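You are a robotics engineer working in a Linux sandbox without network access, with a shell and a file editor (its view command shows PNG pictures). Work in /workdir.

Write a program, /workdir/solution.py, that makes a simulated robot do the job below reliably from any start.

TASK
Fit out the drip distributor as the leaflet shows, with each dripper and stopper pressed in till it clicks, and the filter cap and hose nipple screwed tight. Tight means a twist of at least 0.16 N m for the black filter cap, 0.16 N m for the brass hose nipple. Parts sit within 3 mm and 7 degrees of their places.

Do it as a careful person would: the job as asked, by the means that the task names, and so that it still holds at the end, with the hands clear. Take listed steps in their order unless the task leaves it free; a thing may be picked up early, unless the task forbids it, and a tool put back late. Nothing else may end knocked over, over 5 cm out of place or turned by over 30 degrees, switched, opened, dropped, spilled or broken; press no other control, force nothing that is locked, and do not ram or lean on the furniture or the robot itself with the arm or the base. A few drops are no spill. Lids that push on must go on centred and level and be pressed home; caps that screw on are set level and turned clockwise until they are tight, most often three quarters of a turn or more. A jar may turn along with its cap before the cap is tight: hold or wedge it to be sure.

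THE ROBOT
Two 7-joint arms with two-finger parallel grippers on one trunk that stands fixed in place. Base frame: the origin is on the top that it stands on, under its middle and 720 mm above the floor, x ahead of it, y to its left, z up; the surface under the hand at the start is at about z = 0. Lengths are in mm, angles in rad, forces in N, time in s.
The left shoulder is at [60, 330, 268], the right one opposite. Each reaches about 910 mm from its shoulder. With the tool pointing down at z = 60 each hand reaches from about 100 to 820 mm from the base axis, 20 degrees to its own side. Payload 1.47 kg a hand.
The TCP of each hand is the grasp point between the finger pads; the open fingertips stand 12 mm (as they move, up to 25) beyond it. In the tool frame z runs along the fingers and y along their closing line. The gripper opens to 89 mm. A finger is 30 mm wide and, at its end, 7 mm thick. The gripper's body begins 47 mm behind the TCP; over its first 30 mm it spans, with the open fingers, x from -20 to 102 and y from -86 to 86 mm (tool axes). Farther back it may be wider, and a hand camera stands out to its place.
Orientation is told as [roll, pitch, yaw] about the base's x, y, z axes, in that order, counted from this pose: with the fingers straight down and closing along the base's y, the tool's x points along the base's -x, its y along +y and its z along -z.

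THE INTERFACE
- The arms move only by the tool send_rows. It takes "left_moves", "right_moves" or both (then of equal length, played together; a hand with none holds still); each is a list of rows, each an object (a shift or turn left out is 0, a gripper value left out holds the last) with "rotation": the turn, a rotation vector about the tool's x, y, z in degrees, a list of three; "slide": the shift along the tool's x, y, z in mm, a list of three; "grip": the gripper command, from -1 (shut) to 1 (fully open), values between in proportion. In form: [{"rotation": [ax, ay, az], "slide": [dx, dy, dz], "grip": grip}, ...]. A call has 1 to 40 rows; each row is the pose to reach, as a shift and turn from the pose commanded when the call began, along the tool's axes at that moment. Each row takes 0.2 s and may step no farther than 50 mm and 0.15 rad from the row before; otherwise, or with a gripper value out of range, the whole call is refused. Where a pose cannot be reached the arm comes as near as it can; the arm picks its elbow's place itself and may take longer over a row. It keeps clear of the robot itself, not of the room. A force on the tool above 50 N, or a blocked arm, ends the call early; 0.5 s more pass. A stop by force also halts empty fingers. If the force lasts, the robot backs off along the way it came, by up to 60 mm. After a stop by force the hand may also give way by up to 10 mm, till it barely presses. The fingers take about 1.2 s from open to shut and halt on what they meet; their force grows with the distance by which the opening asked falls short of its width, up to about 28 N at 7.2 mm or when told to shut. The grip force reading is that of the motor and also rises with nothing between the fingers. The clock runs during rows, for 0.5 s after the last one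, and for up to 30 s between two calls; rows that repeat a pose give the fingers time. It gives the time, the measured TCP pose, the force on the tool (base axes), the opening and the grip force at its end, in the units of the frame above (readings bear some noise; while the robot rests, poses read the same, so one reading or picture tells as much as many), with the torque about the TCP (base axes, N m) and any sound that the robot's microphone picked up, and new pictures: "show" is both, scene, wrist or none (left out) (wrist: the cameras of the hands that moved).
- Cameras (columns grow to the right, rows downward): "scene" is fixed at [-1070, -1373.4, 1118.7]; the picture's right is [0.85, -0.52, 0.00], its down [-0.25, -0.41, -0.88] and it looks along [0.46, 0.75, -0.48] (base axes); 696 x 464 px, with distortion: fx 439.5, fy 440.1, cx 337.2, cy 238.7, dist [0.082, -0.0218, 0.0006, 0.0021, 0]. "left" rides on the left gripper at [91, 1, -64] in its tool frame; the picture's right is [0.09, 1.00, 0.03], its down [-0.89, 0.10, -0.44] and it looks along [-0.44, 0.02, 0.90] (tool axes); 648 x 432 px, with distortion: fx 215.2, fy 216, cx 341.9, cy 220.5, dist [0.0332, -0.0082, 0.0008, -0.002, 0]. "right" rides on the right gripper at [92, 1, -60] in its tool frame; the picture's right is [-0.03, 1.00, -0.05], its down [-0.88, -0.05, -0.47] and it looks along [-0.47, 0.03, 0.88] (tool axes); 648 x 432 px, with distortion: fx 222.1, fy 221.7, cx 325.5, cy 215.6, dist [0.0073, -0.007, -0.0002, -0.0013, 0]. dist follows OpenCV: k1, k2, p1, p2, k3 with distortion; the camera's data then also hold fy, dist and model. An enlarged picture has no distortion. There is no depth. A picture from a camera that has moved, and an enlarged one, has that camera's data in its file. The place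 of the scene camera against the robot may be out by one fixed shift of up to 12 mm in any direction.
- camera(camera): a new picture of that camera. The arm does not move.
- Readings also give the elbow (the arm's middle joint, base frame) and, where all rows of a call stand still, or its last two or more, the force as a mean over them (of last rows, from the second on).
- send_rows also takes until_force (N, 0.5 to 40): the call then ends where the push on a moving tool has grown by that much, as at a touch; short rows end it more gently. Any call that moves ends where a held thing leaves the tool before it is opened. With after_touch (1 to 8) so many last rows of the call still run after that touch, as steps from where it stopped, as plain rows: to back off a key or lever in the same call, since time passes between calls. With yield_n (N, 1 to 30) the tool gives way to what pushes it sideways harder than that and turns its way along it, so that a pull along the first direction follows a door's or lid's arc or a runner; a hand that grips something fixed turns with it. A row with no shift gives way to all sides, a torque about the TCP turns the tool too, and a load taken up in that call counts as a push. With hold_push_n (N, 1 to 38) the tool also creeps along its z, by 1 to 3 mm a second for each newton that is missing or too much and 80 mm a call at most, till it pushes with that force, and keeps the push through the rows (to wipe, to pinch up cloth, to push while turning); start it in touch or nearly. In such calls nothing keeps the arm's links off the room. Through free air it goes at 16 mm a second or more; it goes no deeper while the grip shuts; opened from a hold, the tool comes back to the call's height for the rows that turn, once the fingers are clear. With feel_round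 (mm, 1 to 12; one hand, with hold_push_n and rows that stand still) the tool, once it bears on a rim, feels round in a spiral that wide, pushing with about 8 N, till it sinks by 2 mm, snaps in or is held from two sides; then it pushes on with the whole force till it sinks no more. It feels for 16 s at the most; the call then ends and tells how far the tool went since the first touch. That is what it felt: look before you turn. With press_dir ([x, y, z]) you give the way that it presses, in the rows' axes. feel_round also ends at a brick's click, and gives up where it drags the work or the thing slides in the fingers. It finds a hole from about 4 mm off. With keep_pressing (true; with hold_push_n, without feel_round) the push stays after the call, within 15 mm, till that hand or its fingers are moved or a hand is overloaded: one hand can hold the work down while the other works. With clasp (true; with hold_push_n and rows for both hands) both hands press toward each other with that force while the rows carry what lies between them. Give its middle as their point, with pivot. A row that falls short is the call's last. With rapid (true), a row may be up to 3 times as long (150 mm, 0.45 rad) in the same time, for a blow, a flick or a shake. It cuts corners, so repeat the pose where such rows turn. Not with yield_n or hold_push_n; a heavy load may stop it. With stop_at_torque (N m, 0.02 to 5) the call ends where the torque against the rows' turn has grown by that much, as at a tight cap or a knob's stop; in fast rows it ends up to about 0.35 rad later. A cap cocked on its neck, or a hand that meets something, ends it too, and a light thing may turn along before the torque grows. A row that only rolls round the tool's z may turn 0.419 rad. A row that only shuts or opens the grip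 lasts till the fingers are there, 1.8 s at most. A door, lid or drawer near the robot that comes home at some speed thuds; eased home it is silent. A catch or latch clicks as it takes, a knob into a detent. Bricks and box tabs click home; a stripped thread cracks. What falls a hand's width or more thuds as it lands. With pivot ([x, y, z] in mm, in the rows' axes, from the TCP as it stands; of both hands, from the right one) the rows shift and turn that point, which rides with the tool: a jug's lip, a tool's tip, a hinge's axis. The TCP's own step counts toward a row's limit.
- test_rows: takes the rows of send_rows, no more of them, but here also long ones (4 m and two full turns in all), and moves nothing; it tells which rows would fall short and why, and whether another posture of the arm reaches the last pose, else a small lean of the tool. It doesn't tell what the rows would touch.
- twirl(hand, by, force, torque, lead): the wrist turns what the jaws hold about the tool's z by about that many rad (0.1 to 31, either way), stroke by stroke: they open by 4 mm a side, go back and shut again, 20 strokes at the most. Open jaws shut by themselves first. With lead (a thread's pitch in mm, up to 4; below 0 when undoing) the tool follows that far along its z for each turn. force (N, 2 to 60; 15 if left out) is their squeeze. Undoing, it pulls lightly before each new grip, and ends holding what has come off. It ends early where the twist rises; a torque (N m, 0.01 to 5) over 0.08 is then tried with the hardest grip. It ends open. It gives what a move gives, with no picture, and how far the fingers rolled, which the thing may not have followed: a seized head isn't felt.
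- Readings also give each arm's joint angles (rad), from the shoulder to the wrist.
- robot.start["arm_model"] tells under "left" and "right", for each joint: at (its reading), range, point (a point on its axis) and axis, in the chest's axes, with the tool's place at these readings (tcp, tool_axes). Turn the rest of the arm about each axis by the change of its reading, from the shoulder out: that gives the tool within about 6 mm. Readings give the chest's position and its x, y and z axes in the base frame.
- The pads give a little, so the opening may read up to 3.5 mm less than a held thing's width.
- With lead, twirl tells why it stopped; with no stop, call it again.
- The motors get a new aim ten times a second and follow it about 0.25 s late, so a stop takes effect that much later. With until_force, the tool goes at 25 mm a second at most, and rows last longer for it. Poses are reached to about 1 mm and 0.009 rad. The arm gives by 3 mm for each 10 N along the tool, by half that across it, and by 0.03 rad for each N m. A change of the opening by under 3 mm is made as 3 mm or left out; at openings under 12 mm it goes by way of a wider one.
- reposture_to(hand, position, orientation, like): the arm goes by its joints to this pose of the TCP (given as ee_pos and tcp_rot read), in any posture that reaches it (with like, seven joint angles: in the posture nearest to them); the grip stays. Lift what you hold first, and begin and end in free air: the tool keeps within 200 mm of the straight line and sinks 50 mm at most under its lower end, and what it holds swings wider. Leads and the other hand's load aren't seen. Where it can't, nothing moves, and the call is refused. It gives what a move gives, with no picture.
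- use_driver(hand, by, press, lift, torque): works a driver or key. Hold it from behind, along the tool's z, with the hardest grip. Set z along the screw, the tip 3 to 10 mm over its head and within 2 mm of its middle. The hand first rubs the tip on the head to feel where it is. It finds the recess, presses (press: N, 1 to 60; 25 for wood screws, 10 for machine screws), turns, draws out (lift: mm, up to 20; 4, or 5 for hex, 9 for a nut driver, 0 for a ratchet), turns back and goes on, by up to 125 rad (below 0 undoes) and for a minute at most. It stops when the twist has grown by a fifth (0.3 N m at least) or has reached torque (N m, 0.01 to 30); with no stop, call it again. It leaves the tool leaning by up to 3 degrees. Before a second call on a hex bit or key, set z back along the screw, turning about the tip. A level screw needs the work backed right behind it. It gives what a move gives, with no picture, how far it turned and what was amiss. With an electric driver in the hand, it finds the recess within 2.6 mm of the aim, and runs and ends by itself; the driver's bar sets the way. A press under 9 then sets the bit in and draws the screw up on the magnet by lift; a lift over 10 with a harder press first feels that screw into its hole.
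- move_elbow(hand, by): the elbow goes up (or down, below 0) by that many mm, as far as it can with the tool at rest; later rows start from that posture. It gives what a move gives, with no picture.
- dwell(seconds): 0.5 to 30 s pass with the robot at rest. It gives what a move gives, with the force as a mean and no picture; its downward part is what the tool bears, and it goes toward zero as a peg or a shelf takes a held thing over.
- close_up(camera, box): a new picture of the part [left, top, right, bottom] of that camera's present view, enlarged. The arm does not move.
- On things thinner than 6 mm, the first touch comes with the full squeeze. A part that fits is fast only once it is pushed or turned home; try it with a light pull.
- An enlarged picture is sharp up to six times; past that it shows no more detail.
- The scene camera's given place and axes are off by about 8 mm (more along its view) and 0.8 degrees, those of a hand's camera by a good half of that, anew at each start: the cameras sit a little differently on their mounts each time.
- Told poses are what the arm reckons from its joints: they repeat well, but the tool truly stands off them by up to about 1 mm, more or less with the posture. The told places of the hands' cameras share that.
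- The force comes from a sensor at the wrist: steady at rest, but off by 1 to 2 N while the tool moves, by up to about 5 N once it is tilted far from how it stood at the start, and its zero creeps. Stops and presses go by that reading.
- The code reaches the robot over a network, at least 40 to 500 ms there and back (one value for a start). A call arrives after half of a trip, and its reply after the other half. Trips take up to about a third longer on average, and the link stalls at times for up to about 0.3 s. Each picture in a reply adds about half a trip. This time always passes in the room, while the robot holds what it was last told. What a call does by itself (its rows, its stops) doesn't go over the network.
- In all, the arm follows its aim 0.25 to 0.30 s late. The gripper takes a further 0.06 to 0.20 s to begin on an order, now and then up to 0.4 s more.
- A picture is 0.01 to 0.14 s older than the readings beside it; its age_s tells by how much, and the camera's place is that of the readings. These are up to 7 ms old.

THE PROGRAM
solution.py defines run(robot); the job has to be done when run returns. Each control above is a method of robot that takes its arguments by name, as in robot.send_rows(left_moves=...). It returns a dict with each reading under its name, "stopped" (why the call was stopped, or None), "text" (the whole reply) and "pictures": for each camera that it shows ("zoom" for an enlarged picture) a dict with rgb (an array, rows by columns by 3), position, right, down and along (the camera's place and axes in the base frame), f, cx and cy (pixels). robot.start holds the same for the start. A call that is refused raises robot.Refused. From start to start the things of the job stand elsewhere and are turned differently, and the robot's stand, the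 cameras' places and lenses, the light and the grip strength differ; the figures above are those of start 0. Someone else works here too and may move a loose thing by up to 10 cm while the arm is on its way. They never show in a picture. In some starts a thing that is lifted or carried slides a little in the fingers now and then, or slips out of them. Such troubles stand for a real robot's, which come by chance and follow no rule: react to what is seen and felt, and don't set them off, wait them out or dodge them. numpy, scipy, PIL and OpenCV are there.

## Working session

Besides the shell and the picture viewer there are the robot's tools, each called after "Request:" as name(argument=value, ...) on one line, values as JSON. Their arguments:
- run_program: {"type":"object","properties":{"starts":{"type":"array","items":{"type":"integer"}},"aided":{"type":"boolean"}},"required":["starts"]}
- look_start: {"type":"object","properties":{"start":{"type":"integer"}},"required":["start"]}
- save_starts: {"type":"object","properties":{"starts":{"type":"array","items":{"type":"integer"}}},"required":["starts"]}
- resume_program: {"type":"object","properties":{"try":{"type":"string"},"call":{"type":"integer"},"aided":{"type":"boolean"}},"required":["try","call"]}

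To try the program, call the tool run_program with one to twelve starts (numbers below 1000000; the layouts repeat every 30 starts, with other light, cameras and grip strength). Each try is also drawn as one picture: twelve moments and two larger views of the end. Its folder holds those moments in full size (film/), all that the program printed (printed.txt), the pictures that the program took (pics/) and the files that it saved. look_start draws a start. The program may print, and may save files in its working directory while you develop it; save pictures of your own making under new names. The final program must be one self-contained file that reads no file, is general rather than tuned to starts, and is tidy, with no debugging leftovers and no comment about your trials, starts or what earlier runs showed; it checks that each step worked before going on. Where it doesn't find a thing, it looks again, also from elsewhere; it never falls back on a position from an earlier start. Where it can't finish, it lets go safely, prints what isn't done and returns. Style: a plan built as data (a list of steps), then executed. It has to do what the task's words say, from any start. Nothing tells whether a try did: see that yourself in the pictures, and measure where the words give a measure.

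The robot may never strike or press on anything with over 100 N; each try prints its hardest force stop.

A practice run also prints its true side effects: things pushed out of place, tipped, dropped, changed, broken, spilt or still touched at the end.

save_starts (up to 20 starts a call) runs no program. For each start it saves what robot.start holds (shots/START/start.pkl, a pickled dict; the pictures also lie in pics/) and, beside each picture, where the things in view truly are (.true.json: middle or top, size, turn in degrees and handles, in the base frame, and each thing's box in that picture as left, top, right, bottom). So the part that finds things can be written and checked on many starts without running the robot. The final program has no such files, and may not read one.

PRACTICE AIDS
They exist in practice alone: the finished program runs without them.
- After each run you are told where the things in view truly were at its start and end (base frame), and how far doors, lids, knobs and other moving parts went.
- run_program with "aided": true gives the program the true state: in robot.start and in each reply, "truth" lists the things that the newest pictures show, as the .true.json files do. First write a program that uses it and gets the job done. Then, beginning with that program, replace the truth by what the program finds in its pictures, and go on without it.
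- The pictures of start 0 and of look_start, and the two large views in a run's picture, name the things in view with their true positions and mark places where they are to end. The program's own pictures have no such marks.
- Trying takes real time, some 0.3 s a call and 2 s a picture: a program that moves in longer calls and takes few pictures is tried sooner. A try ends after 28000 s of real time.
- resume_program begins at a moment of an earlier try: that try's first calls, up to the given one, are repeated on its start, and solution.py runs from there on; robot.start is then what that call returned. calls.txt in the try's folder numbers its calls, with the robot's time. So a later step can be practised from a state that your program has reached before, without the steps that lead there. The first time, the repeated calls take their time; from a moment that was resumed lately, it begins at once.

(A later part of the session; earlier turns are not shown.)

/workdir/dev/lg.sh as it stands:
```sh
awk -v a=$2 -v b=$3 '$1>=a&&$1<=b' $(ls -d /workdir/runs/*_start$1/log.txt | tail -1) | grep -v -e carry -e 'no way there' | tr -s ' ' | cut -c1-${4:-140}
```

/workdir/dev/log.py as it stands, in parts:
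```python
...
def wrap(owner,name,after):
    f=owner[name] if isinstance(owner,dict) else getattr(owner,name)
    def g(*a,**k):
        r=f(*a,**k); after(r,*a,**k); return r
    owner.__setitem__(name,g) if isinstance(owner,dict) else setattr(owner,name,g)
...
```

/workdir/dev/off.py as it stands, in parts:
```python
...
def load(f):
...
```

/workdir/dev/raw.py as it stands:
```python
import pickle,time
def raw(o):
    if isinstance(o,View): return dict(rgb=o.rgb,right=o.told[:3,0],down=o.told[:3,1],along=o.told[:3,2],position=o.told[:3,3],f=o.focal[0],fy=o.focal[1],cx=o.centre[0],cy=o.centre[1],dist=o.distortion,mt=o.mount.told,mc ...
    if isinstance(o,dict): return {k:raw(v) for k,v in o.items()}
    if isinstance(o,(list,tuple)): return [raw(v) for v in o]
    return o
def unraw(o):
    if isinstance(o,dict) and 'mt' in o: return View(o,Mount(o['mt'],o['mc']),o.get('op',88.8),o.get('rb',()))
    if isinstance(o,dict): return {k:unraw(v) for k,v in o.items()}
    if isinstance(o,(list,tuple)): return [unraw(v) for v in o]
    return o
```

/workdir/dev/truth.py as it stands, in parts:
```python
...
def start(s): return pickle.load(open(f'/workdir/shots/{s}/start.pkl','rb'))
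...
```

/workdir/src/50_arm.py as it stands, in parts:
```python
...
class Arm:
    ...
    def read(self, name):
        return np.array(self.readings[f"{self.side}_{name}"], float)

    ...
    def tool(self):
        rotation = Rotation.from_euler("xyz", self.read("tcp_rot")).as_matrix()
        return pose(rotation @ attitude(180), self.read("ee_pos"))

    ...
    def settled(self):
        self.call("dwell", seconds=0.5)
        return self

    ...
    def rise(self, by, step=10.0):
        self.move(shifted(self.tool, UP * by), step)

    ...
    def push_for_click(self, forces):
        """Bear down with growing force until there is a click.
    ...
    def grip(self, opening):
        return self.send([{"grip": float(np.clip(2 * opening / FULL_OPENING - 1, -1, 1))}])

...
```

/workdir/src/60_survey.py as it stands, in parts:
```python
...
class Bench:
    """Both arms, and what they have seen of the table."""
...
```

```bash
cd /workdir && wc -l src/*.py && cat src/90_fitter.py && cat dev/tpush.py dev/mk.sh dev/cache.py
```

```text
    98 src/00_head.py
   170 src/10_kin.py
    80 src/20_cam.py
   172 src/25_fit.py
   228 src/27_shape.py
   106 src/30_map.py
    86 src/35_room.py
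   181 src/40_parts.py
   343 src/50_arm.py
   137 src/60_survey.py
    61 src/65_find.py
   190 src/70_grasp.py
   269 src/80_handle.py
   217 src/90_fitter.py
  2338 total
# ---------------------------------------------------------------- the steps

TIGHTENING = 0.3   # N m to screw with
TIGHT = 0.2        # N m that must at least have been felt; the task asks for 0.16
HOME_WITHIN = 2.7  # mm that a part may feel too high
THREAD_LEADS = {NIPPLE.name: 1.8, CAP.name: 3.2}


class Fitter:
    """Carries out the steps of the plan, and checks each."""

    def __init__(self, bench):
        self.bench, self.handler = bench, Handler(bench)
        self.scale = bench.distributor.scale

    def goal(self, kind, seat):
        return Body(kind.pieces, pose(position=self.bench.distributor.point([seat.x, seat.y, seat.top])), self.scale)

    def release(self):
        """Ease off, open the fingers a little and lift them clear."""
        if self.handler.hold:
            arm = self.handler.hold.arm.settled()
            self.handler.let_go(arm.opening + 8)
            arm.rise(HOVER)

    def over(self, goal, width, tips_at, leans):
        """Bring an empty hand over a seated part; gives it and the pose with its tips that high."""
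        tools = [pose(attitude(0, lean), UP * tips_at * self.scale - attitude(0, lean)[:, 2] * fingertip(width))
                 for lean in leans]
        grasps = Grasps(width, np.array(tools), np.abs(leans) / 4)
        offers = [(arm, grasps) for arm in self.bench.arms]
        stance = self.handler.approach(best_stance, offers, goal, ((12 if width else 0, 0.0),))
        if stance is None:
            raise Trouble("neither hand gets over the seat")
        stance.arm.move(shifted(stance.tool, UP * 36))
        return stance.arm, stance.tool

    def touch(self, kind, goal):
        """Touch a seated part's top with shut fingers; gives the arm and how much too high it is."""
        arm, tool = self.over(goal, 0, kind.head, (0, -12, 12, -24, 24))
        if not arm.feel(shifted(tool, UP * 8), 3):
            arm.feel(shifted(tool, -UP * 7), 3, 1.5)
        proud = arm.tool[2, 3] - tool[2, 3]
        if proud < -4:
            raise Trouble(f"the {kind.name} is not in its seat")
        return arm, proud

    def excess_height(self, kind, goal):
        arm, proud = self.touch(kind, goal)
        arm.rise(HOVER)
        return proud

    def is_seen(self, kind, goal, arm=None):
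        """Whether a picture shows the part in its seat; one by the arm that is there may do."""
        def shown(view):
            seen = sighted(kind, view, goal, (1, 1, 1, 1, 1, 1, 0), 3)
            return seen is not None and stands_out(kind, seen, view) > kind.contrast / 2

        if arm and shown(arm.close_up(goal.middle, 70)):
            return True
        return any(map(shown, self.bench.inspect(goal.middle, 80)[0]))

    def press_in(self, kind, seat, goal):
        self.handler.bring(kind, seat, goal, proud=5.5)
        arm = self.handler.hold and self.handler.hold.arm
        if arm:
            arm.push_for_click((10, 17, 24))
        self.release()
        if not self.is_seen(kind, goal, arm):
            raise Trouble(f"the {kind.name} is not in its port")
        for _ in range(3):
            if not self.bench.clicked:
                arm, _ = self.touch(kind, goal)
                arm.push_for_click((15, 27, 33, 38, 38))
                arm.rise(HOVER)
        if not self.bench.clicked:
            raise Failure(f"the {kind.name} stands in its port but did not click")

    def straddle(self, kind, goal, tips_at):
        """Lower open fingers, straight from above, to both sides of a seated part."""
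        arm, tool = self.over(goal, 2 * kind.waist[2] * self.scale, tips_at, (0,))
        if arm.feel(tool, 5):
            arm.rise(1)
        return arm

    def slide_in(self, kind, seat, goal):
        self.handler.bring(kind, seat, goal, proud=-kind.foot * self.scale - 3.5)
        if self.handler.hold:
            self.handler.hold.arm.wriggle_down(8, goal.middle)
            if self.handler.hold.body.middle[2] - goal.middle[2] > 18:
                raise Trouble(f"the {kind.name} sticks in its well")
            self.release()
        for _ in range(4):
            proud = self.excess_height(kind, goal)
            if proud < HOME_WITHIN:
                return
            arm = self.straddle(kind, goal, 4 + proud)
            arm.grip(0)
            arm.wriggle_down(10, goal.middle)
            arm.grip(arm.opening + 8)
            arm.rise(HOVER)
        raise Failure(f"the {kind.name} does not go down in its well")

    def set_on_thread(self, arm):
        """Lift a part that has slipped past the start of its thread, and set it down level."""
        start, opening = arm.tool, arm.opening
        arm.grip(0)
        arm.feel(shifted(start, UP * 14 * self.scale), 8, 2)
        arm.feel(start, 4, 1)
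        arm.push_down(6, 2, feel_round=3)
        arm.grip(opening)
        arm.move(start)

    def turns_tight(self, arm, kind):
        """Turn the part between the fingers clockwise, stroke by stroke, until the twist is felt."""
        first, length = arm.free_stroke()
        start, width = rolled(arm.tool, first), 2 * kind.waist[2] * self.scale
        pitch = THREAD_LEADS[kind.name] * self.scale / 360
        for _ in range(1800 // length):
            arm.roll(roll_between(arm.tool, start), 23)
            arm.move(start)
            arm.grip(0)
            if arm.opening < 0.7 * width:
                return False
            tight = "torque" in arm.roll(length, 8, length * pitch, stop_at_torque=TIGHTENING)
            twist = abs(arm.read("torque")[2])
            if tight and twist < TIGHT:  # the twist has eased off; feel it once more, slowly
                tight = "torque" in arm.roll(20, 3, stop_at_torque=TIGHTENING - twist)
            arm.grip(width + 9)
            if tight or roll_between(start, arm.tool) < 35:
                return tight
        return False

    def tighten(self, kind, goal):
        down = False
        for _ in range(8):
            arm, tight = self.straddle(kind, goal, max(kind.waist[1] - 16, 3)), False
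            self.bench.room.missed.append(arm.tool)
            with suppress(Trouble):
                if down:
                    self.set_on_thread(arm)
                tight = self.turns_tight(arm, kind)
            arm.grip(2 * kind.waist[2] * self.scale + 12)
            arm.rise(HOVER)
            down = self.excess_height(kind, goal) < HOME_WITHIN
            if down and tight:
                return
        raise Failure(f"the {kind.name} could not be screwed down tight")

    def screw_on(self, kind, seat, goal):
        self.handler.bring(kind, seat, goal, proud=(3.5 * THREAD_LEADS[kind.name] + 3) * self.scale)
        self.release()
        self.tighten(kind, goal)

    def carry_out(self, step):
        seat = SEATS[step.seat]
        goal = self.goal(step.part, seat)
        self.bench.listen()
        try:
            for tries_left in (2, 1, 0):
                try:
                    return step.action(self, step.part, seat, goal)
                except Trouble:
                    self.handler.regain()
                    self.handler.finder.expect(step.part, goal.middle)
                    if not tries_left:
                        raise
        finally:
            room = self.bench.room
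            room.fitted = np.vstack([room.fitted, [*goal.point(UP * 7), step.part.waist[2]]])
            room.add_solid(goal)


@dataclass(frozen=True)
class Step:
    action: object
    part: Kind
    seat: str

    def __str__(self):
        return f"{self.part.name} at the {self.seat}"


# The leaflet's steps in its order; the ports are counted from the filter's end.
PLAN = [
    Step(Fitter.screw_on, NIPPLE, "inlet"),
    Step(Fitter.slide_in, FILTER, "well"),
    Step(Fitter.screw_on, CAP, "well"),
    Step(Fitter.press_in, RED, "back port 1"),
    Step(Fitter.press_in, RED, "front port 3"),
    Step(Fitter.press_in, RED, "back port 4"),
    Step(Fitter.press_in, BLUE, "front port 1"),
    Step(Fitter.press_in, BLUE, "front port 4"),
    Step(Fitter.press_in, GREEN, "back port 2"),
    Step(Fitter.press_in, WHITE, "front port 2"),
    Step(Fitter.press_in, WHITE, "back port 3"),
]


def run(robot):
    bench, fitter, undone = Bench(robot), None, list(PLAN)
    try:
        bench.survey()
        fitter = Fitter(bench)
        for step in PLAN:
            fitter.carry_out(step)
            undone.pop(0)
    except (Trouble, Failure) as reason:
        print(f"Stopped: {reason}. Not done: {', '.join(map(str, undone))}.")
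        if fitter:
            with suppress(Trouble):
                fitter.handler.put_aside()
    else:
        print("The drip distributor is fitted out.")
    for arm in bench.arms:
        with suppress(Trouble):
            arm.travel(arm.rest)
def run(robot):
    B=Bench(robot); a=min(B.arms,key=lambda a:a.tool[2,3])
    for f in (15,22,28,33,38,38): pass
    wrap(Arm,'push_down',lambda r,a,f,n,*s,**k:print(f,a.tool[:3,3],a.read('contact_force'),a.heard))
    a.push_for_click(FORCES if a.opening>5 else (15,22,28,33,38,38))
    a.settled(); print(a.tool[:3,3],a.read('contact_force'))
    if a.opening>5: a.grip(a.opening+8); print(a.tool[:3,3],a.read('contact_force'),a.heard)
    a.rise(50)
FORCES=(10,17,24,24)
cd /workdir; cat src/*.py dev/raw.py dev/cache.py dev/log.py $@ > solution.py; python -m py_compile solution.py
for f in runs/*/cache.pkl; do [ -e $f ] && n=${f#*_start} && mv $f cache/${n%/*}.pkl; done; true
import glob,os,re
np.set_printoptions(precision=1,suppress=True,linewidth=170)
def cached(B,robot):
    for f in sorted(glob.glob('/workdir/cache/*.pkl')):
        D=pickle.load(open(f,'rb'))
        if 'start' in D and all(D['start']['pictures'][s][k]==robot.start['pictures'][s][k] for s in('left','right') for k in('f','cx')): break
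    else: return False
    B.room.table,B.room.solids=D['z'],D['solids']; B.room.shunned=B.away_from_the_arms&(abs(B.room.grid[...,1]-D['d'][0][1,3])>KIT_STRETCH); B.room.set_heights(D['carved'].astype(np.float32)); B.distributor=Body(BORES,*D['d']); B.views=unraw(D['views'])
    for a,r,m in zip(B.arms,D['rest'],D['mc']): a.rest=r; a.mount.correction=m; a.move(shifted(a.tool,UP*max(0,400-a.tool[2,3])),40)
    for a in sorted(B.arms,key=lambda a:-a.outward*a.tool[1,3]): a.travel(a.rest)
    B.D=D; return True
```

```bash
cd /workdir && cat src/00_head.py src/50_arm.py
```

```text
"""Fit out the drip distributor as its leaflet shows.

Lengths are in mm, forces in N.  Poses are 4x4 matrices in the base frame.  The plan
(PLAN, at the end of the file) is a list of steps that the Fitter carries out in order.
"""
import itertools
from contextlib import suppress
from dataclasses import dataclass, field, replace

import cv2
import numpy as np
from scipy import ndimage
from scipy.linalg import block_diag
from scipy.optimize import least_squares
from scipy.spatial import cKDTree
from scipy.spatial.transform import Rotation


class Trouble(Exception):
    """An action did not work; the step it belongs to may be tried again."""


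class NoWay(Trouble):
    """An arm does not get to where it should."""


class Failure(Exception):
    """A step cannot be done."""


# ---------------------------------------------------------------- geometry

UP = np.array([0.0, 0.0, 1.0])


def norm(v):
    return np.linalg.norm(v, axis=-1)


def unit(v):
    return v / np.maximum(norm(v), 1e-9)[..., None]


def pose(rotation=np.eye(3), position=(0.0, 0.0, 0.0)):
    result = np.eye(4)
    result[:3, :3], result[:3, 3] = rotation, position
    return result


def shifted(frame, by):
    return pose(frame[:3, :3], frame[:3, 3] + by)


def to_base(frame, points):
    return points @ frame[:3, :3].T + frame[:3, 3]


def to_local(frame, points):
    return (points - frame[:3, 3]) @ frame[:3, :3]


def turn(vector):
    return Rotation.from_rotvec(vector).as_matrix()


def direction(heading, elevation=0.0):
    """Unit vector for a compass heading and an elevation, both in degrees."""
    h, e = np.radians([heading, elevation])
    return np.array([np.cos(h) * np.cos(e), np.sin(h) * np.cos(e), np.sin(e)])


def heading_of(vector):
    return float(np.degrees(np.arctan2(vector[1], vector[0])))


def elevation_of(vector):
    return float(np.degrees(np.arctan2(vector[2], norm(vector[:2]))))


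def attitude(heading, lean=0.0):
    """Tool axes with the camera's side toward `heading`; a positive lean raises the camera."""
    return turn(UP * np.radians(heading)) @ turn([0, -np.radians(lean), 0]) @ np.diag([1.0, -1, -1])


def rolled(frame, angle):
    return frame @ pose(turn(UP * np.radians(angle)))


def roll_between(frame, other):
    return heading_of(other[:3, 0] @ frame[:3, :3])


def frame_along(axis, position):
    """A frame with z along `axis` and a level x."""
    x = direction(heading_of(axis) + 90)
    return pose(np.column_stack([x, np.cross(axis, x), axis]), position)


# ---------------------------------------------------------------- moving an arm

class Arm:
    """One arm with its hand and camera; `readings` are shared with the other arm."""

    def __init__(self, robot, side, readings, room):
        self.robot, self.side, self.readings, self.room = robot, side, readings, room
        self.chain = Chain(robot.start, side)
        self.mount = Mount()
        self.lens = View(robot.start["pictures"][side], self.mount)
        self.mount.told = np.linalg.inv(self.tool) @ self.lens.told
        self.other = None
        self.rest = self.posture
        self.base = self.chain.points[0] * [1, 1, 0]
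        self.outward = np.sign(self.base[1])
        self.load = np.zeros((0, 4))
        self.heard = ""
        self.barred = []  # tool poses that the robot would not take
        self.random = np.random.default_rng(1)

    def read(self, name):
        return np.array(self.readings[f"{self.side}_{name}"], float)

    @property
    def tool(self):
        rotation = Rotation.from_euler("xyz", self.read("tcp_rot")).as_matrix()
        return pose(rotation @ attitude(180), self.read("ee_pos"))

    @property
    def posture(self):
        return self.read("joint angles")

    @property
    def opening(self):
        return float(self.read("width"))

    @property
    def clicked(self):
        """Whether something has snapped in, and has not popped out again since."""
        return max(self.heard.rfind("snap"), self.heard.rfind("click")) > self.heard.rfind("pop")

    @property
    def camera(self):
        """The camera's pose in tool axes."""
        return self.mount.told @ self.mount.correction

    def call(self, control, **arguments):
        try:
            reply = getattr(self.robot, control)(**arguments)
        except self.robot.Refused as refusal:
            raise Trouble(f"{control} was refused: {refusal}") from refusal
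        self.readings.update(reply)
        self.heard += str(reply.get("heard", ""))
        return reply

    # pictures

    def _view(self, picture):
        upper, fore, _ = self.balls(self.posture)
        return View(picture, self.mount, self.opening,
                    np.vstack([self.neighbours(), self.chain.column, upper[0], fore[0], self.room.fitted]))

    def settled(self):
        self.call("dwell", seconds=0.5)
        return self

    def look(self):
        return self._view(self.call("camera", camera=self.side)["pictures"][self.side])

    def close_up(self, point, span):
        """An enlarged picture that shows about `span` mm from top to bottom round a point."""
        self.lens.told = self.tool @ self.mount.told
        share = np.clip(span * self.lens.pixels_per_mm(point) / self.lens.size[1], 1 / 6, 0.9)
        half = self.lens.size * share / 2
        middle = np.clip(self.lens.project(point), half, self.lens.size - half)
        box = [int(round(v)) for v in (*(middle - half), *(middle + half))]
        return self._view(self.call("close_up", camera=self.side, box=box)["pictures"]["zoom"])

    # straight moves

    def send(self, rows, **options):
        return self.call("send_rows", **{f"{self.side}_moves": rows}, **options)

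    def rows_to(self, target, step):
        way = np.linalg.inv(self.tool) @ target
        slide, spin = way[:3, 3], Rotation.from_matrix(way[:3, :3]).as_rotvec(degrees=True)
        count = int(np.clip(np.ceil(max(norm(slide) / step, norm(spin) / 7)), 1, 40))
        return [{"slide": (slide * t).tolist(), "rotation": (spin * t).tolist()}
                for t in np.arange(1, count + 1) / count]

    def reaches(self, target):
        """Whether the robot knows a posture for a tool pose that it holds to be clear of itself."""
        rows = {f"{self.side}_moves": self.rows_to(target, 50)[-1:]}
        return "no clear posture" not in self.call("test_rows", **rows)["text"]

    def move(self, target, step=25.0, within=2.0):
        """A straight move through free air."""
        for _ in range(3):
            stopped = self.send(self.rows_to(target, step))["stopped"]
            off = norm(self.tool[:3, 3] - target[:3, 3])
            if stopped or off < within:
                break
        if stopped and "near the" not in stopped:
            raise Trouble(f"the {self.side} hand was stopped: {stopped}")
        if stopped or off > 5:
            raise NoWay(f"the {self.side} hand fell short")

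    def rise(self, by, step=10.0):
        self.move(shifted(self.tool, UP * by), step)

    def feel(self, target, force, step=4.0):
        """A straight move that ends at a touch; tells whether there was one."""
        return bool(self.send(self.rows_to(target, step), until_force=force)["stopped"])

    def push_down(self, force, rows, aside=np.zeros(3), **options):
        axes = self.tool[:3, :3]
        row = {"slide": (aside @ axes).tolist()}
        self.send([row] * rows, hold_push_n=force, press_dir=(-UP @ axes).tolist(), **options)

    def push_for_click(self, forces):
        """Bear down with growing force until there is a click.

        The arm also gives sideways under load, so each push steps aside to undo the side force."""
        aside = np.zeros(3)
        for force in forces:
            if not self.clicked:
                self.push_down(force, 8, aside)
                aside[:2] = np.clip(0.25 * self.read("contact_force")[:2], -2.5, 2.5)

    def wriggle_down(self, force, axis_point):
        """Bear down while twisting to and fro about an upright axis, until the tool sinks no more."""
        for _ in range(8):
            before = self.tool
            down = -before[2, :3]
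            self.send([{"rotation": (down * angle).tolist()} for angle in (8, 0, -8, 0) * 3],
                      hold_push_n=force, press_dir=down.tolist(), pivot=to_local(before, axis_point).tolist())
            if before[2, 3] - self.tool[2, 3] < 1:
                break

    def roll(self, angle, step, advance=0.0, **options):
        """Turn about the tool's z by so many degrees, in steps; tells why that was stopped."""
        count = int(abs(angle) / step) + 1
        return self.send([{"rotation": [0, 0, angle * t], "slide": [0, 0, advance * t]}
                          for t in np.arange(1, count + 1) / count], **options)["stopped"] or ""

    def grip(self, opening):
        return self.send([{"grip": float(np.clip(2 * opening / FULL_OPENING - 1, -1, 1))}])

    # moves by the joints

    def balls(self, postures, opening=None):
        hand = hand_balls(self.opening if opening is None else opening, self.camera[:3, 3])
        return self.chain.balls(postures, np.vstack([hand, self.load]))

    def neighbours(self, parked=False, margin=0.0):
        """Balls round the mast and the other arm, as it stands or once it is parked."""
        other = self.other.balls(self.other.rest if parked else self.other.posture)
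        other = np.vstack([self.other.chain.column] + [balls[0] for balls in other])
        return np.vstack([MAST, other + [0, 0, 0, margin]])

    def clearance(self, postures, opening=None, with_hand=True, parked=False):
        """The least gap to the robot itself and to the room, for each posture."""
        upper, fore, hand = self.balls(postures, opening)
        outer = np.concatenate([fore[:, 5:], hand], axis=1)
        return np.min([ball_gap(np.concatenate([upper, fore, hand], 1), self.neighbours(parked, 35)) - 5,
                       ball_gap(outer, self.chain.column), ball_gap(outer, upper[:, :5]) + 10,
                       self.room.ball_gap(np.concatenate([upper, fore] + [hand] * with_hand, 1))],
                      axis=0)

    def free_stroke(self):
        """Where a roll of the hand about its z may begin from here, and how long it may be."""
        angles = np.arange(-120, 121, 10)
        postures = self.posture - np.radians(angles)[:, None] * np.eye(7)[6]
        tools = np.array([rolled(self.tool, angle) for angle in angles])
        bulk = box_points(hand_boxes(self.opening, self.camera[:3, 3])[3:], 15, 1)
        gaps = np.min([self.clearance(postures, with_hand=False), 60 * self.chain.slack(postures),
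                       self.room.headroom(self.room.margined, tools, bulk)], axis=0)
        for length in (120, 60, 40):
            gap, _, first = max((min(40, gaps[(angles >= first) & (angles <= first + length)].min()),
                                 -abs(first + length / 2), first) for first in range(-length, 1, 10))
            if gap > 4:
                return first, length
        raise NoWay(f"the {self.side} hand has no room to roll")

    def postures_for(self, tools, margin=10.0, **options):
        """Clear postures for a list of tool poses, with the index of the pose of each."""
        if not len(tools):
            return np.zeros((0, 7)), np.zeros(0, int)
        postures, index = self.chain.solve(np.array(tools))
        clear = self.clearance(postures, **options) > margin if len(index) else []
        return postures[clear], index[clear]

    def effort(self, postures):
        """The cost of going to each of some postures; a part is best carried low and not far."""
        way = np.abs(postures - self.posture).max(axis=1)
        if not len(self.load):
            return 0.15 * way
        height = self.chain.forward((postures + self.posture) / 2)[0][:, 2, 3] - self.tool[2, 3]
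        return 0.25 * way + np.abs(height) / 150

    def _passable(self, start, end, margin):
        count = int(np.abs(end - start) @ [25, 25, 15, 20, 10, 10, 4]) + 3
        postures = np.linspace(start, end, count)
        return all(self.clearance(part).min() >= margin for part in (postures[1::5], postures))

    def _shortened(self, way, margin):
        kept = [0]
        while kept[-1] < len(way) - 1:
            here = kept[-1]
            kept.append(next(i for i in range(len(way) - 1, here, -1)
                             if i == here + 1 or self._passable(way[here], way[i], margin)))
        return [way[i] for i in kept]

    def _way_out(self, posture):
        """Postures that lead from a tight place into the open, with ever more room."""
        way, gaps = [posture], [self.clearance(posture)[0]]
        while gaps[-1] < 60 and len(way) < 25:
            steps = way[-1] + 0.1 * unit(self.random.normal(size=(150, 7)))
            steps = np.clip(steps, self.chain.low + 0.1, self.chain.high - 0.1)
            room = self.clearance(steps)
            if room.max() < gaps[-1] + 0.2:
                break
            way.append(steps[room.argmax()])
            gaps.append(room.max())
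        return way[:-1:3] + way[-1:]

    def _raised(self, posture):
        tool = self.chain.forward(posture)[0][0]
        tools = np.array([shifted(tool, UP * rise) for rise in (0, 50, 120, 240)])
        postures, good = self.chain.follow(tools, np.tile(posture, (len(tools), 1)))
        return [posture] + list(postures[1:][good[1:]])

    def _explore(self, start, goal, margin):
        """A way found by growing two random trees toward each other."""
        trees = [[[end] + [above] * (above is not end) for above in self._raised(end)
                  if above is end or self._passable(end, above, margin)] for end in (start, goal)]
        low = np.maximum(np.minimum(start, goal) - 0.9, self.chain.low + 0.1)
        high = np.minimum(np.maximum(start, goal) + 0.9, self.chain.high - 0.1)
        for attempt in range(1000):
            tree, other = trees[attempt % 2], trees[1 - attempt % 2]
            aim = self.random.uniform(low, high)
            if attempt % 6 < 4:  # mostly aim at postures that carry the wrist high
                aim[1:4] = self.random.uniform([-1.1, -0.2, 1.2], [0.0, 0.2, 2.4])
            branch = min(tree, key=lambda way: norm(way[-1] - aim))
            stride = self.random.uniform(0.4, 2.0)
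            tip = branch[-1] + (aim - branch[-1]) * min(1.0, stride / norm(aim - branch[-1]))
            if self._passable(branch[-1], tip, margin):
                tree.append(branch + [tip])
                rest = min(other, key=lambda way: norm(way[-1] - tip))
                if self._passable(tip, rest[-1], margin):
                    way = tree[-1] + rest[::-1]
                    return way[::-1] if attempt % 2 else way
        raise NoWay(f"no free way for the {self.side} arm")

    def _way(self, start, goal, margin):
        """Postures to pass, in straight lines of the joints, from a start to a goal."""
        margin = min(margin, self.clearance(np.array([start, goal])).min() - 2)
        pairs = itertools.product(enumerate(self._raised(start)), enumerate(self._raised(goal)))
        for (_, first), (_, last) in sorted(pairs, key=lambda pair: pair[0][0] + pair[1][0]):
            way = [start, first, last, goal]
            if all(self._passable(way[i], way[i + 1], margin) for i in (1, 0, 2)):
                return self._shortened(way, margin)
        return self._shortened(self._explore(start, goal, margin), margin)

    def _wide_way(self, start, goal, margin):
        out, back = self._way_out(start), self._way_out(goal)[::-1]
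        return out[:-1] + self._way(out[-1], back[0], margin) + back[1:]

    def _hop(self, start, end):
        """One move by the joints; in halves where the tool would swing wide or it is refused."""
        tools = self.chain.forward(np.linspace(start, end, 15))[0]
        track = tools[:, :3, 3]
        swing = norm(track - np.linspace(track[0], track[-1], 15)).max()
        if swing < 130 and track[:, 2].min() > min(track[0, 2], track[-1, 2]) - 25:
            angles = Rotation.from_matrix(tools[-1, :3, :3] @ attitude(180)).as_euler("xyz")
            try:
                reply = self.call("reposture_to", hand=self.side, position=track[-1].tolist(),
                                  orientation=angles.tolist(), like=end.tolist())
            except Trouble:
                if np.abs(end - start).max() < 0.3:
                    return self.move(tools[-1], 15)
            else:
                if reply["stopped"]:
                    raise Trouble(f"the {self.side} arm was stopped: {reply['stopped']}")
                return None
        self._hop(start, (start + end) / 2)
        return self._hop((start + end) / 2, end)

    def travel(self, goal):
        """Go to a posture; where the robot balks at the short way, by one that keeps farther off."""
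        attempts = [(self._way, 14), (self._wide_way, 35), (self._wide_way, 20), (self._wide_way, 8)]
        while np.abs(goal - self.posture).max() > 0.02:
            planner, margin = attempts.pop(0)
            try:
                way = planner(self.posture, goal, margin)
                for start, end in zip(way, way[1:]):
                    self._hop(start, end)
                return
            except NoWay:
                if not attempts:
                    raise

    def travel_to_any(self, tools):
        """Go to one of several tool poses: the earlier in the list and the handier, the better."""
        postures, index = self.postures_for(tools, 16)
        if not len(index):
            raise NoWay(f"the {self.side} arm has no clear posture there")
        cost = index / 2 + self.chain.strain(postures) + np.abs(postures - self.posture).max(axis=1) / 2
        self.travel(postures[cost.argmin()])

    def looking(self, eye, heading, slant=0.0):
        """The tool pose that puts the camera at `eye`, looking down but for a slant."""
        along = self.camera[:3, 2]
        rotation = attitude(heading, np.degrees(np.arctan2(-along[0], along[2])) - slant)
        return pose(rotation, eye - rotation @ self.camera[:3, 3])

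    def viewpoint(self, point, eye, earlier=()):
        """The cost and the posture for an open view of a point, from as near to `eye` as may be."""
        best = np.inf, None
        for aside, rise in ((0, 0), (0, 80), (60, 0), (60, 120), (130, 40), (130, 180), (220, 120)):
            detour = aside / 50 + rise / 100
            eyes = [eye + UP * rise + aside * direction(h) for h in range(0, 360, 45 if aside else 360)]
            eyes = [e for e in eyes if all(norm(unit(e - point) - unit(o - point)) > 0.25 for o in earlier)]
            if detour + 0.8 > best[0] or not eyes:
                continue
            tools = np.array([self.looking(e, heading, slant) for e in eyes
                              for heading in range(0, 360, 30) for slant in (0, 20)])
            seen_at = unit((np.linalg.inv(tools @ self.camera) @ [*point, 1])[:, :3])
            tools = tools[(seen_at[:, 2] > 0.78) & (seen_at[:, 1] < 0.36)]
            postures, index = self.postures_for(tools, 14, opening=FULL_OPENING, parked=True)
            if len(index):
                upper, fore, hand = self.balls(postures, FULL_OPENING)
                ray = np.linspace((tools[index] @ self.camera)[:, :, 3], [*point, 22], 12, axis=1)
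                fixed = np.vstack([self.neighbours(parked=True), self.chain.column])
                gap = np.minimum(ball_gap(ray[:, 2:], np.concatenate([upper, fore, hand[:, :10]], 1)),
                                 ball_gap(ray[:, :-1], fixed))
                cost = (detour + self.chain.strain(postures) + np.maximum(0, -gap) / 3
                        + 0.7 * np.abs(postures - self.posture).max(axis=1))
                if cost.min() < best[0]:
                    best = cost.min(), postures[cost.argmin()]
        return best
```

```bash
cd /workdir && cat dev/log.py dev/raw.py; ls cache | head -100 | tr '\n' ' '; sed -n 420,455p runs/044_start87/calls.txt | cut -c1-260
```

```text
import traceback,functools
LOGF=open('log.txt','w',buffering=1); PICS=[]; CLK=[0]
def log(*a): print(f'{CLK[0]:.0f}',*[np.round(x,2) if isinstance(x,(float,np.floating)) else x for x in a],file=LOGF)
def wrap(owner,name,after):
    f=owner[name] if isinstance(owner,dict) else getattr(owner,name)
    def g(*a,**k):
        r=f(*a,**k); after(r,*a,**k); return r
    owner.__setitem__(name,g) if isinstance(owner,dict) else setattr(owner,name,g)
def _ti(s,m): Exception.__init__(s,m); log('TROUBLE',m[:150])
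Trouble.__init__=_ti
def _c(r,a,c,**k):
    CLK[0]=r.get('clock',CLK[0])
    if r.get('heard'): log('  HEARD',r['heard'],c)
    if k.get('stop_at_torque'): log('  twirl',a.tool[:3,3],round(heading_of(a.tool[:3,0])),len(k[a.side+'_moves']),a.opening,a.read('contact_force'),round(a.read('torque')[2],2),(r['stopped'] or '')[:70])
    if c=='twirl': log('  twirl',a.tool[:3,3],round(heading_of(a.tool[:3,0])),[l[:200] for l in r['text'].split('\n') if not l.startswith(('left_','right_','chest','clock'))])
    if r.get('stopped') and not any(w in r['stopped'] for w in('as was asked','sank','amount asked')): log('  STOP',c,r['stopped'][:130],a.read('contact_force'))
wrap(Arm,'call',_c)
NP=[0]
def pic(v,tag,*bodies):
    im=(255*(v.rgb[:,:,::-1]/255.)**.7).astype('uint8').copy()
    for b,c in zip(bodies,((0,255,0),(0,0,255))):
        if b is not None:
            for p in b.outline(v).pixels[::2]: cv2.circle(im,tuple(np.round(p).astype(int).tolist()),1,c,-1)
    NP[0]+=1; cv2.imwrite(f'd{NP[0]:03d}_{CLK[0]:.0f}_{tag}.jpg',im)
def desc(b): return 'None' if b is None else f'{b.middle} h{heading_of(b.axis):.0f} e{elevation_of(b.axis):.0f} m{b.match:.2f}'
def keep(tag,*a): pickle.dump(raw([(x.frame,x.scale) if isinstance(x,Body) else x for x in a]),open(f'k{NP[0]:03d}_{tag}.pkl','wb'))
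def _id(r,k,Z,near,sc,tb): pic(Z[0],'id',r); log('identify',k.name,near,desc(r),f'#{NP[0]}'); (r is None or r.match<.75) and keep('id',k.name,Z,near,sc,tb)
wrap(globals(),'identify',_id)
def _si(r,k,v,g,fr,reach,G=(),level=False,screened=False):
    axes=np.eye(3) if level else v.tool[:3,:3]; tag='hover' if level else 'hand' if len(G)>1 else 'check'; pic(v,tag,r,g); keep(tag,k.name,v,g,axes)
    log(' ',tag,None if r is None else f'{(r.middle-g.middle)@axes} {np.degrees(np.cross(g.axis,r.axis))@axes} m{r.match:.2f} s{stands_out(k,r,v):.2f}',f'#{NP[0]}')
wrap(globals(),'sighted',_si)
def _ch(s,h,k,p,*a):
    if s.arm: x=p.axis@s.tool[:3,:3]; log(' choose',s.arm.side,s.cost,'direct' if s.direct else 'rough',f'phi{np.degrees(np.arctan2(x[0],-x[2])):.0f} skew{np.degrees(np.arcsin(x[1])):.0f} play{s.opening-s.width:.0f}')
wrap(Handler,'choose',_ch)
wrap(Handler,'take',lambda r,h,k,s:log('  took',s.arm.opening-s.width))
wrap(Handler,'lay_down',lambda r,h,o:log('  laid'))
LAST=[None]; wrap(Arm,'close_up',lambda r,*a:LAST.__setitem__(0,r))
def _se(r,h,s,g): b=replace(h.bench.distributor,pieces=(s.rim(s.bore),)); pic(LAST[0],'seat',b.moved_to(b.middle+r.middle-g.middle),b); log('  seat',r.middle-g.middle,f'#{NP[0]}')
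wrap(Handler,'seat_as_seen',_se)
wrap(Arm,'feel',lambda r,a,t,f,*x:r and log('  touch',f,a.tool[:3,3]-t[:3,3]))
wrap(Arm,'push_down',lambda r,a,f,n,*s,**k:log('  push',f,k,a.tool[:3,3],a.read('contact_force'),k and a.readings.get(f'the {a.side} tool went since the first touch')))
_sv=Bench.survey
def survey(B):
    if not cached(B,B.arms[0].robot):
        _sv(B); R=B.room
        pickle.dump(dict(f=B.arms[0].robot.start['pictures']['left']['f'],z=R.table,solids=R.solids,carved=R.carved.astype(np.uint16),d=(B.distributor.frame,B.distributor.scale),views=raw(B.views),rest=[a.rest for a in B.arms],mc=[a.mount.correction for a in B.arms],start={k:v for k,v in B.arms[0].robot.start.items() if k!='truth'}),open('cache.pkl','wb'))
    log('surveyed',B.distributor.frame[:3,3],B.distributor.scale,B.room.table)
Bench.survey=survey
_co=Fitter.carry_out
def co(F,s): log('STEP',s); return _co(F,s)
Fitter.carry_out=co
wrap(Fitter,'touch',lambda r,*a:log('  height',r[1]))
wrap(Handler,'let_go',lambda r,h,o:None)
_run=run
def run(robot):
    _run(robot); import resource; log('END',resource.getrusage(0).ru_maxrss//1024,'MB',time.process_time())
wrap(Fitter,'over',lambda r,*a:log('  over',r[0].side,round(heading_of(r[1][:3,0])),round(elevation_of(r[1][:3,0]))))
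wrap(Arm,'reaches',lambda r,a,t:r or log('  barred',a.side,t[:3,3]))
wrap(Arm,'wriggle_down',lambda r,a,*x:log('  wriggled',a.tool[:3,3],a.read('contact_force')))

wrap(globals(),'best_shove',lambda s,a,p:s.arm and log(' choose',s.arm.side,s.cost,'shove',f'phi{elevation_of(s.tool[:3,0]):.0f} skew0',s.body.middle-p.middle,round(heading_of(s.tool[:3,0])),s.tool[:3,3]))
import pickle,time
def raw(o):
    if isinstance(o,View): return dict(rgb=o.rgb,right=o.told[:3,0],down=o.told[:3,1],along=o.told[:3,2],position=o.told[:3,3],f=o.focal[0],fy=o.focal[1],cx=o.centre[0],cy=o.centre[1],dist=o.distortion,mt=o.mount.told,mc=o.mount.correction,op=o.opening,rb=np.array(o.robot))
    if isinstance(o,dict): return {k:raw(v) for k,v in o.items()}
    if isinstance(o,(list,tuple)): return [raw(v) for v in o]
    return o
def unraw(o):
    if isinstance(o,dict) and 'mt' in o: return View(o,Mount(o['mt'],o['mc']),o.get('op',88.8),o.get('rb',()))
    if isinstance(o,dict): return {k:unraw(v) for k,v in o.items()}
    if isinstance(o,(list,tuple)): return [unraw(v) for v in o]
    return o
102.pkl 104.pkl 120.pkl 122.pkl 30.pkl 31.pkl 32.pkl 33.pkl 34.pkl 35.pkl 36.pkl 37.pkl 39.pkl 40.pkl 41.pkl 42.pkl 43.pkl 44.pkl 45.pkl 46.pkl 48.pkl 50.pkl 51.pkl 52.pkl 53.pkl 54.pkl 55.pkl 56.pkl 57.pkl 58.pkl 59.pkl 67.pkl 74.pkl 75.pkl 77.pkl 78.pkl 79.pkl 87.pkl 97.pkl 98.pkl 420 651.8 s close_up
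421 652.1 s close_up
422 653.0 s send_rows
423 655.2 s send_rows
424 656.3 s send_rows
425 657.1 s send_rows
426 657.9 s send_rows
427 659.6 s send_rows
428 677.5 s send_rows
429 679.7 s send_rows
430 682.0 s send_rows
431 684.2 s send_rows
432 685.3 s dwell
433 687.4 s send_rows
434 689.3 s send_rows
435 690.1 s send_rows
436 690.2 s close_up
437 691.8 s send_rows
438 691.9 s test_rows
439 692.0 s test_rows
440 693.6 s reposture_to
441 694.5 s send_rows
442 696.5 s send_rows
443 698.5 s send_rows
444 700.8 s send_rows
445 703.1 s send_rows
446 705.3 s send_rows
447 707.6 s send_rows
448 708.6 s send_rows
449 710.5 s send_rows
450 717.3 s reposture_to
451 719.6 s reposture_to
452 721.6 s send_rows
453 722.7 s dwell
454 722.8 s camera
455 723.0 s close_up
```

```bash
cd /workdir && cat > dev/tpush.py <<'E'
class Wrap:
    def __init__(s,r):
        s.r=r; st=pickle.load(open('/workdir/cache/87.pkl','rb'))['start']; s.start=st
    def __getattr__(s,n): return getattr(s.r,n)
def run(robot):
    B=Bench(Wrap(robot)); B.arms[0].readings.update({k:v for k,v in robot.start.items() if k!='pictures'})
    a=min(B.arms,key=lambda a:a.tool[2,3])
    print('start',a.tool[:3,3],a.read('contact_force'),a.opening)
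    wrap(Arm,'push_down',lambda r,a,f,n,*s,**k:print(f,a.tool[:3,3],a.read('contact_force'),a.heard))
    a.push_for_click(FORCES if a.opening>5 else (15,22,28,33,38,38))
    a.settled(); print(a.tool[:3,3],a.read('contact_force'))
    if a.opening>5: a.grip(a.opening+8); print(a.tool[:3,3],a.read('contact_force'),a.heard)
    a.rise(50); print(a.tool[:3,3],a.read('contact_force'),a.heard)
FORCES=(10,17,24,24)
E
sh dev/mk.sh dev/tpush.py; sh dev/lg.sh 87 650 712
```

```text
(no output)
```

Request:
resume_program(try="044_start87", call=443)

```text
start 87: the program ran to its end; ended at 713 s after 9 calls; force stops 0; side effects: none; picture: runs/047_start87/film.png
truly, at the start (base frame, mm): mesh filter middle [198.0, 301.0, 26.0], turned 116.0 degrees; green dripper middle [136.0, 206.0, 8.0], turned 175.0 degrees; white stopper middle [392.0, 99.0, 5.0], turned 84.0 degrees; red dripper middle [72.0, 177.0, 8.0], turned -113.0 degrees; blue dripper middle [186.0, 44.0, 8.0], turned -139.0 degrees; red dripper middle [442.0, 136.0, 10.0], turned 1.0 degrees; blue dripper middle [345.0, 167.0, 17.0], turned 57.0 degrees; black filter cap middle [178.0, 556.0, 17.0], turned -140.0 degrees; brass hose nipple middle [390.0, 401.0, 10.0], turned 10.0 degrees; pressing plate middle [359.0, 716.0, 45.0], turned -88.0 degrees; steel hoop middle [501.0, 707.0, 4.0], turned -65.0 degrees; pump piston leaflet middle [510.0, -149.0, 136.0], turned -97.0 degrees; drip distributor leaflet middle [614.0, 305.0, 136.0], turned -93.0 degrees; red valve disc middle [315.0, -21.0, 2.0], turned -93.0 degrees; brass spreader middle [255.0, 27.0, 8.0], turned -115.0 degrees; black piston nut middle [317.0, -188.0, 5.0], turned -126.0 degrees
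truly, at the end (base frame, mm): red dripper middle [100.0, 35.0, 7.0], turned -16.0 degrees; green dripper middle [136.0, 206.0, 8.0], turned 175.0 degrees; white stopper middle [392.0, 99.0, 5.0], turned 84.0 degrees; red dripper middle [72.0, 177.0, 8.0], turned -113.0 degrees; blue dripper middle [186.0, 44.0, 8.0], turned -139.0 degrees; white stopper middle [132.0, 148.0, 5.0], turned 144.0 degrees; red dripper middle [331.0, 369.0, 60.0], turned -11.0 degrees; blue dripper middle [345.0, 167.0, 17.0], turned 57.0 degrees; black filter cap middle [330.0, 437.0, 71.0], turned -41.0 degrees; brass hose nipple middle [285.0, 478.0, 60.0], turned 27.0 degrees; drip distributor leaflet middle [614.0, 305.0, 136.0], turned -93.0 degrees; pressing plate middle [359.0, 716.0, 45.0], turned -88.0 degrees; brass spreader middle [255.0, 27.0, 8.0], turned -115.0 degrees; steel hoop middle [501.0, 707.0, 4.0], turned -65.0 degrees; wire guard middle [446.0, -486.0, 48.0], turned 173.0 degrees; short wall middle [450.0, -458.0, 48.0], turned 173.0 degrees
start [329.8 369.7 101.2] [-0.3  0.5  0.9] 0.0
15 [330.3 369.6 100.8] [-6.5 -1.2 13.8] 
22 [330.1 369.5 100.7] [-7.4 -3.1 21.7] 
28 [330.  369.3 100.7] [-8.2 -0.7 28.9] 
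33 [329.7 369.4 100.9] [-8.5 -1.3 35. ] 
38 [329.5 369.3 100.9] [-5.2 -0.8 38.9] 
38 [329.3 369.3 100.9] [-2.5  0.1 37.6] 
[329.3 369.3 100.9] [-2.6  0.  37.4]
[329.7 369.2 151. ] [0.  0.1 0.3]
```

```bash
cd /workdir && awk '$1>=645 && $1<=715' runs/044_start87/log.txt | cut -c1-200; echo; for d in runs/04[234]_start*; do echo $d $(grep -c 'STEP' $d/log.txt); grep -A1 'HEARD.*snap' $d/log.txt | grep push | awk '{printf "%s ", $3}'; echo; done
```

```text
652   hand [-0.1  0.2  0. ] [ 0.2 -0.6 -0.1] m0.88 s0.08 #22
652   seat [ 0.9 -0.6  1.1] #23
660   touch 4 [ 0.3 -0.5 12.5]
678   push 9 {'feel_round': 4} [350.4 369.5  73.4] [ 0.5 -3.8  4.3] [-0.2, 0.3, 0.1]
680   push 10 {} [350.5 369.5  73.3] [-0.6 -4.   9.6] {}
682   push 17 {} [350.7 369.5  73.1] [-3.  -4.6 19.1] {}
684   push 24 {} [350.9 369.3  72.9] [-4.4 -2.  24.6] {}
690   check [-1.6  0.6 -1.1] [ 0.   0.6 -0. ] m0.80 s0.76 #24
694   over left 45 0
698   touch 3 [-0.1  0.2  8.3]
698   height 1.3
701   push 15 {} [331.6 370.1 101.7] [-5.  -0.6 14.6] {}
703   push 27 {} [331.6 370.  101.5] [-9.9 -0.8 28.4] {}
705   push 33 {} [331.5 370.  101.4] [-12.2  -1.   37. ] {}
708   push 38 {} [331.3 370.1 101.2] [-12.1  -3.4  44.3] {}
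709   HEARD snap send_rows
709   STOP send_rows stopped in row 3 (left hand): the force on the tool passed its limit at 55 N (the readings are from after the stop); the commanded [-1.2 -0.5  2.5]
709   push 38 {} [330.2 369.7 101.2] [-1.2 -0.5  2.5] {}
710 STEP red dripper at the front port 3

runs/042_start51 11
24 24 24 17 17 24 17 33 
runs/042_start67 11
10 24 24 24 24 24 17 24 
runs/042_start74 8
24 24 24 24 
runs/042_start75 11
24 24 24 17 24 24 17 24 
runs/042_start77 11
17 17 24 17 17 17 17 24 
runs/042_start78 11
17 17 17 27 24 24 17 17 
runs/042_start79 11
17 24 17 24 17 24 17 9 
runs/042_start98 3

runs/043_start52 11
24 17 17 24 24 17 24 17 
runs/043_start53 11
17 17 17 17 17 17 24 
runs/043_start54 11
24 24 17 24 17 24 17 27 
runs/043_start56 11
24 24 24 24 24 17 9 27 
runs/043_start57 4

runs/043_start58 11
24 24 17 24 17 24 10 10 
runs/043_start59 11
17 27 17 27 27 24 24 24 
runs/043_start98 11
24 24 24 24 24 17 24 10 
runs/044_start102 11
24 17 17 24 17 24 24 27 
runs/044_start104 11
17 17 17 38 24 24 27 9 
runs/044_start120 11
17 15 33 17 24 17 17 24 
runs/044_start121 1

runs/044_start122 11
10 24 24 24 17 9 24 17 
runs/044_start57 11
17 17 24 17 17 17 24 24 
runs/044_start87 11
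17 9 27 17 17 17 24 
runs/044_start97 11
17 24 24 24 24 24 17 24 
```

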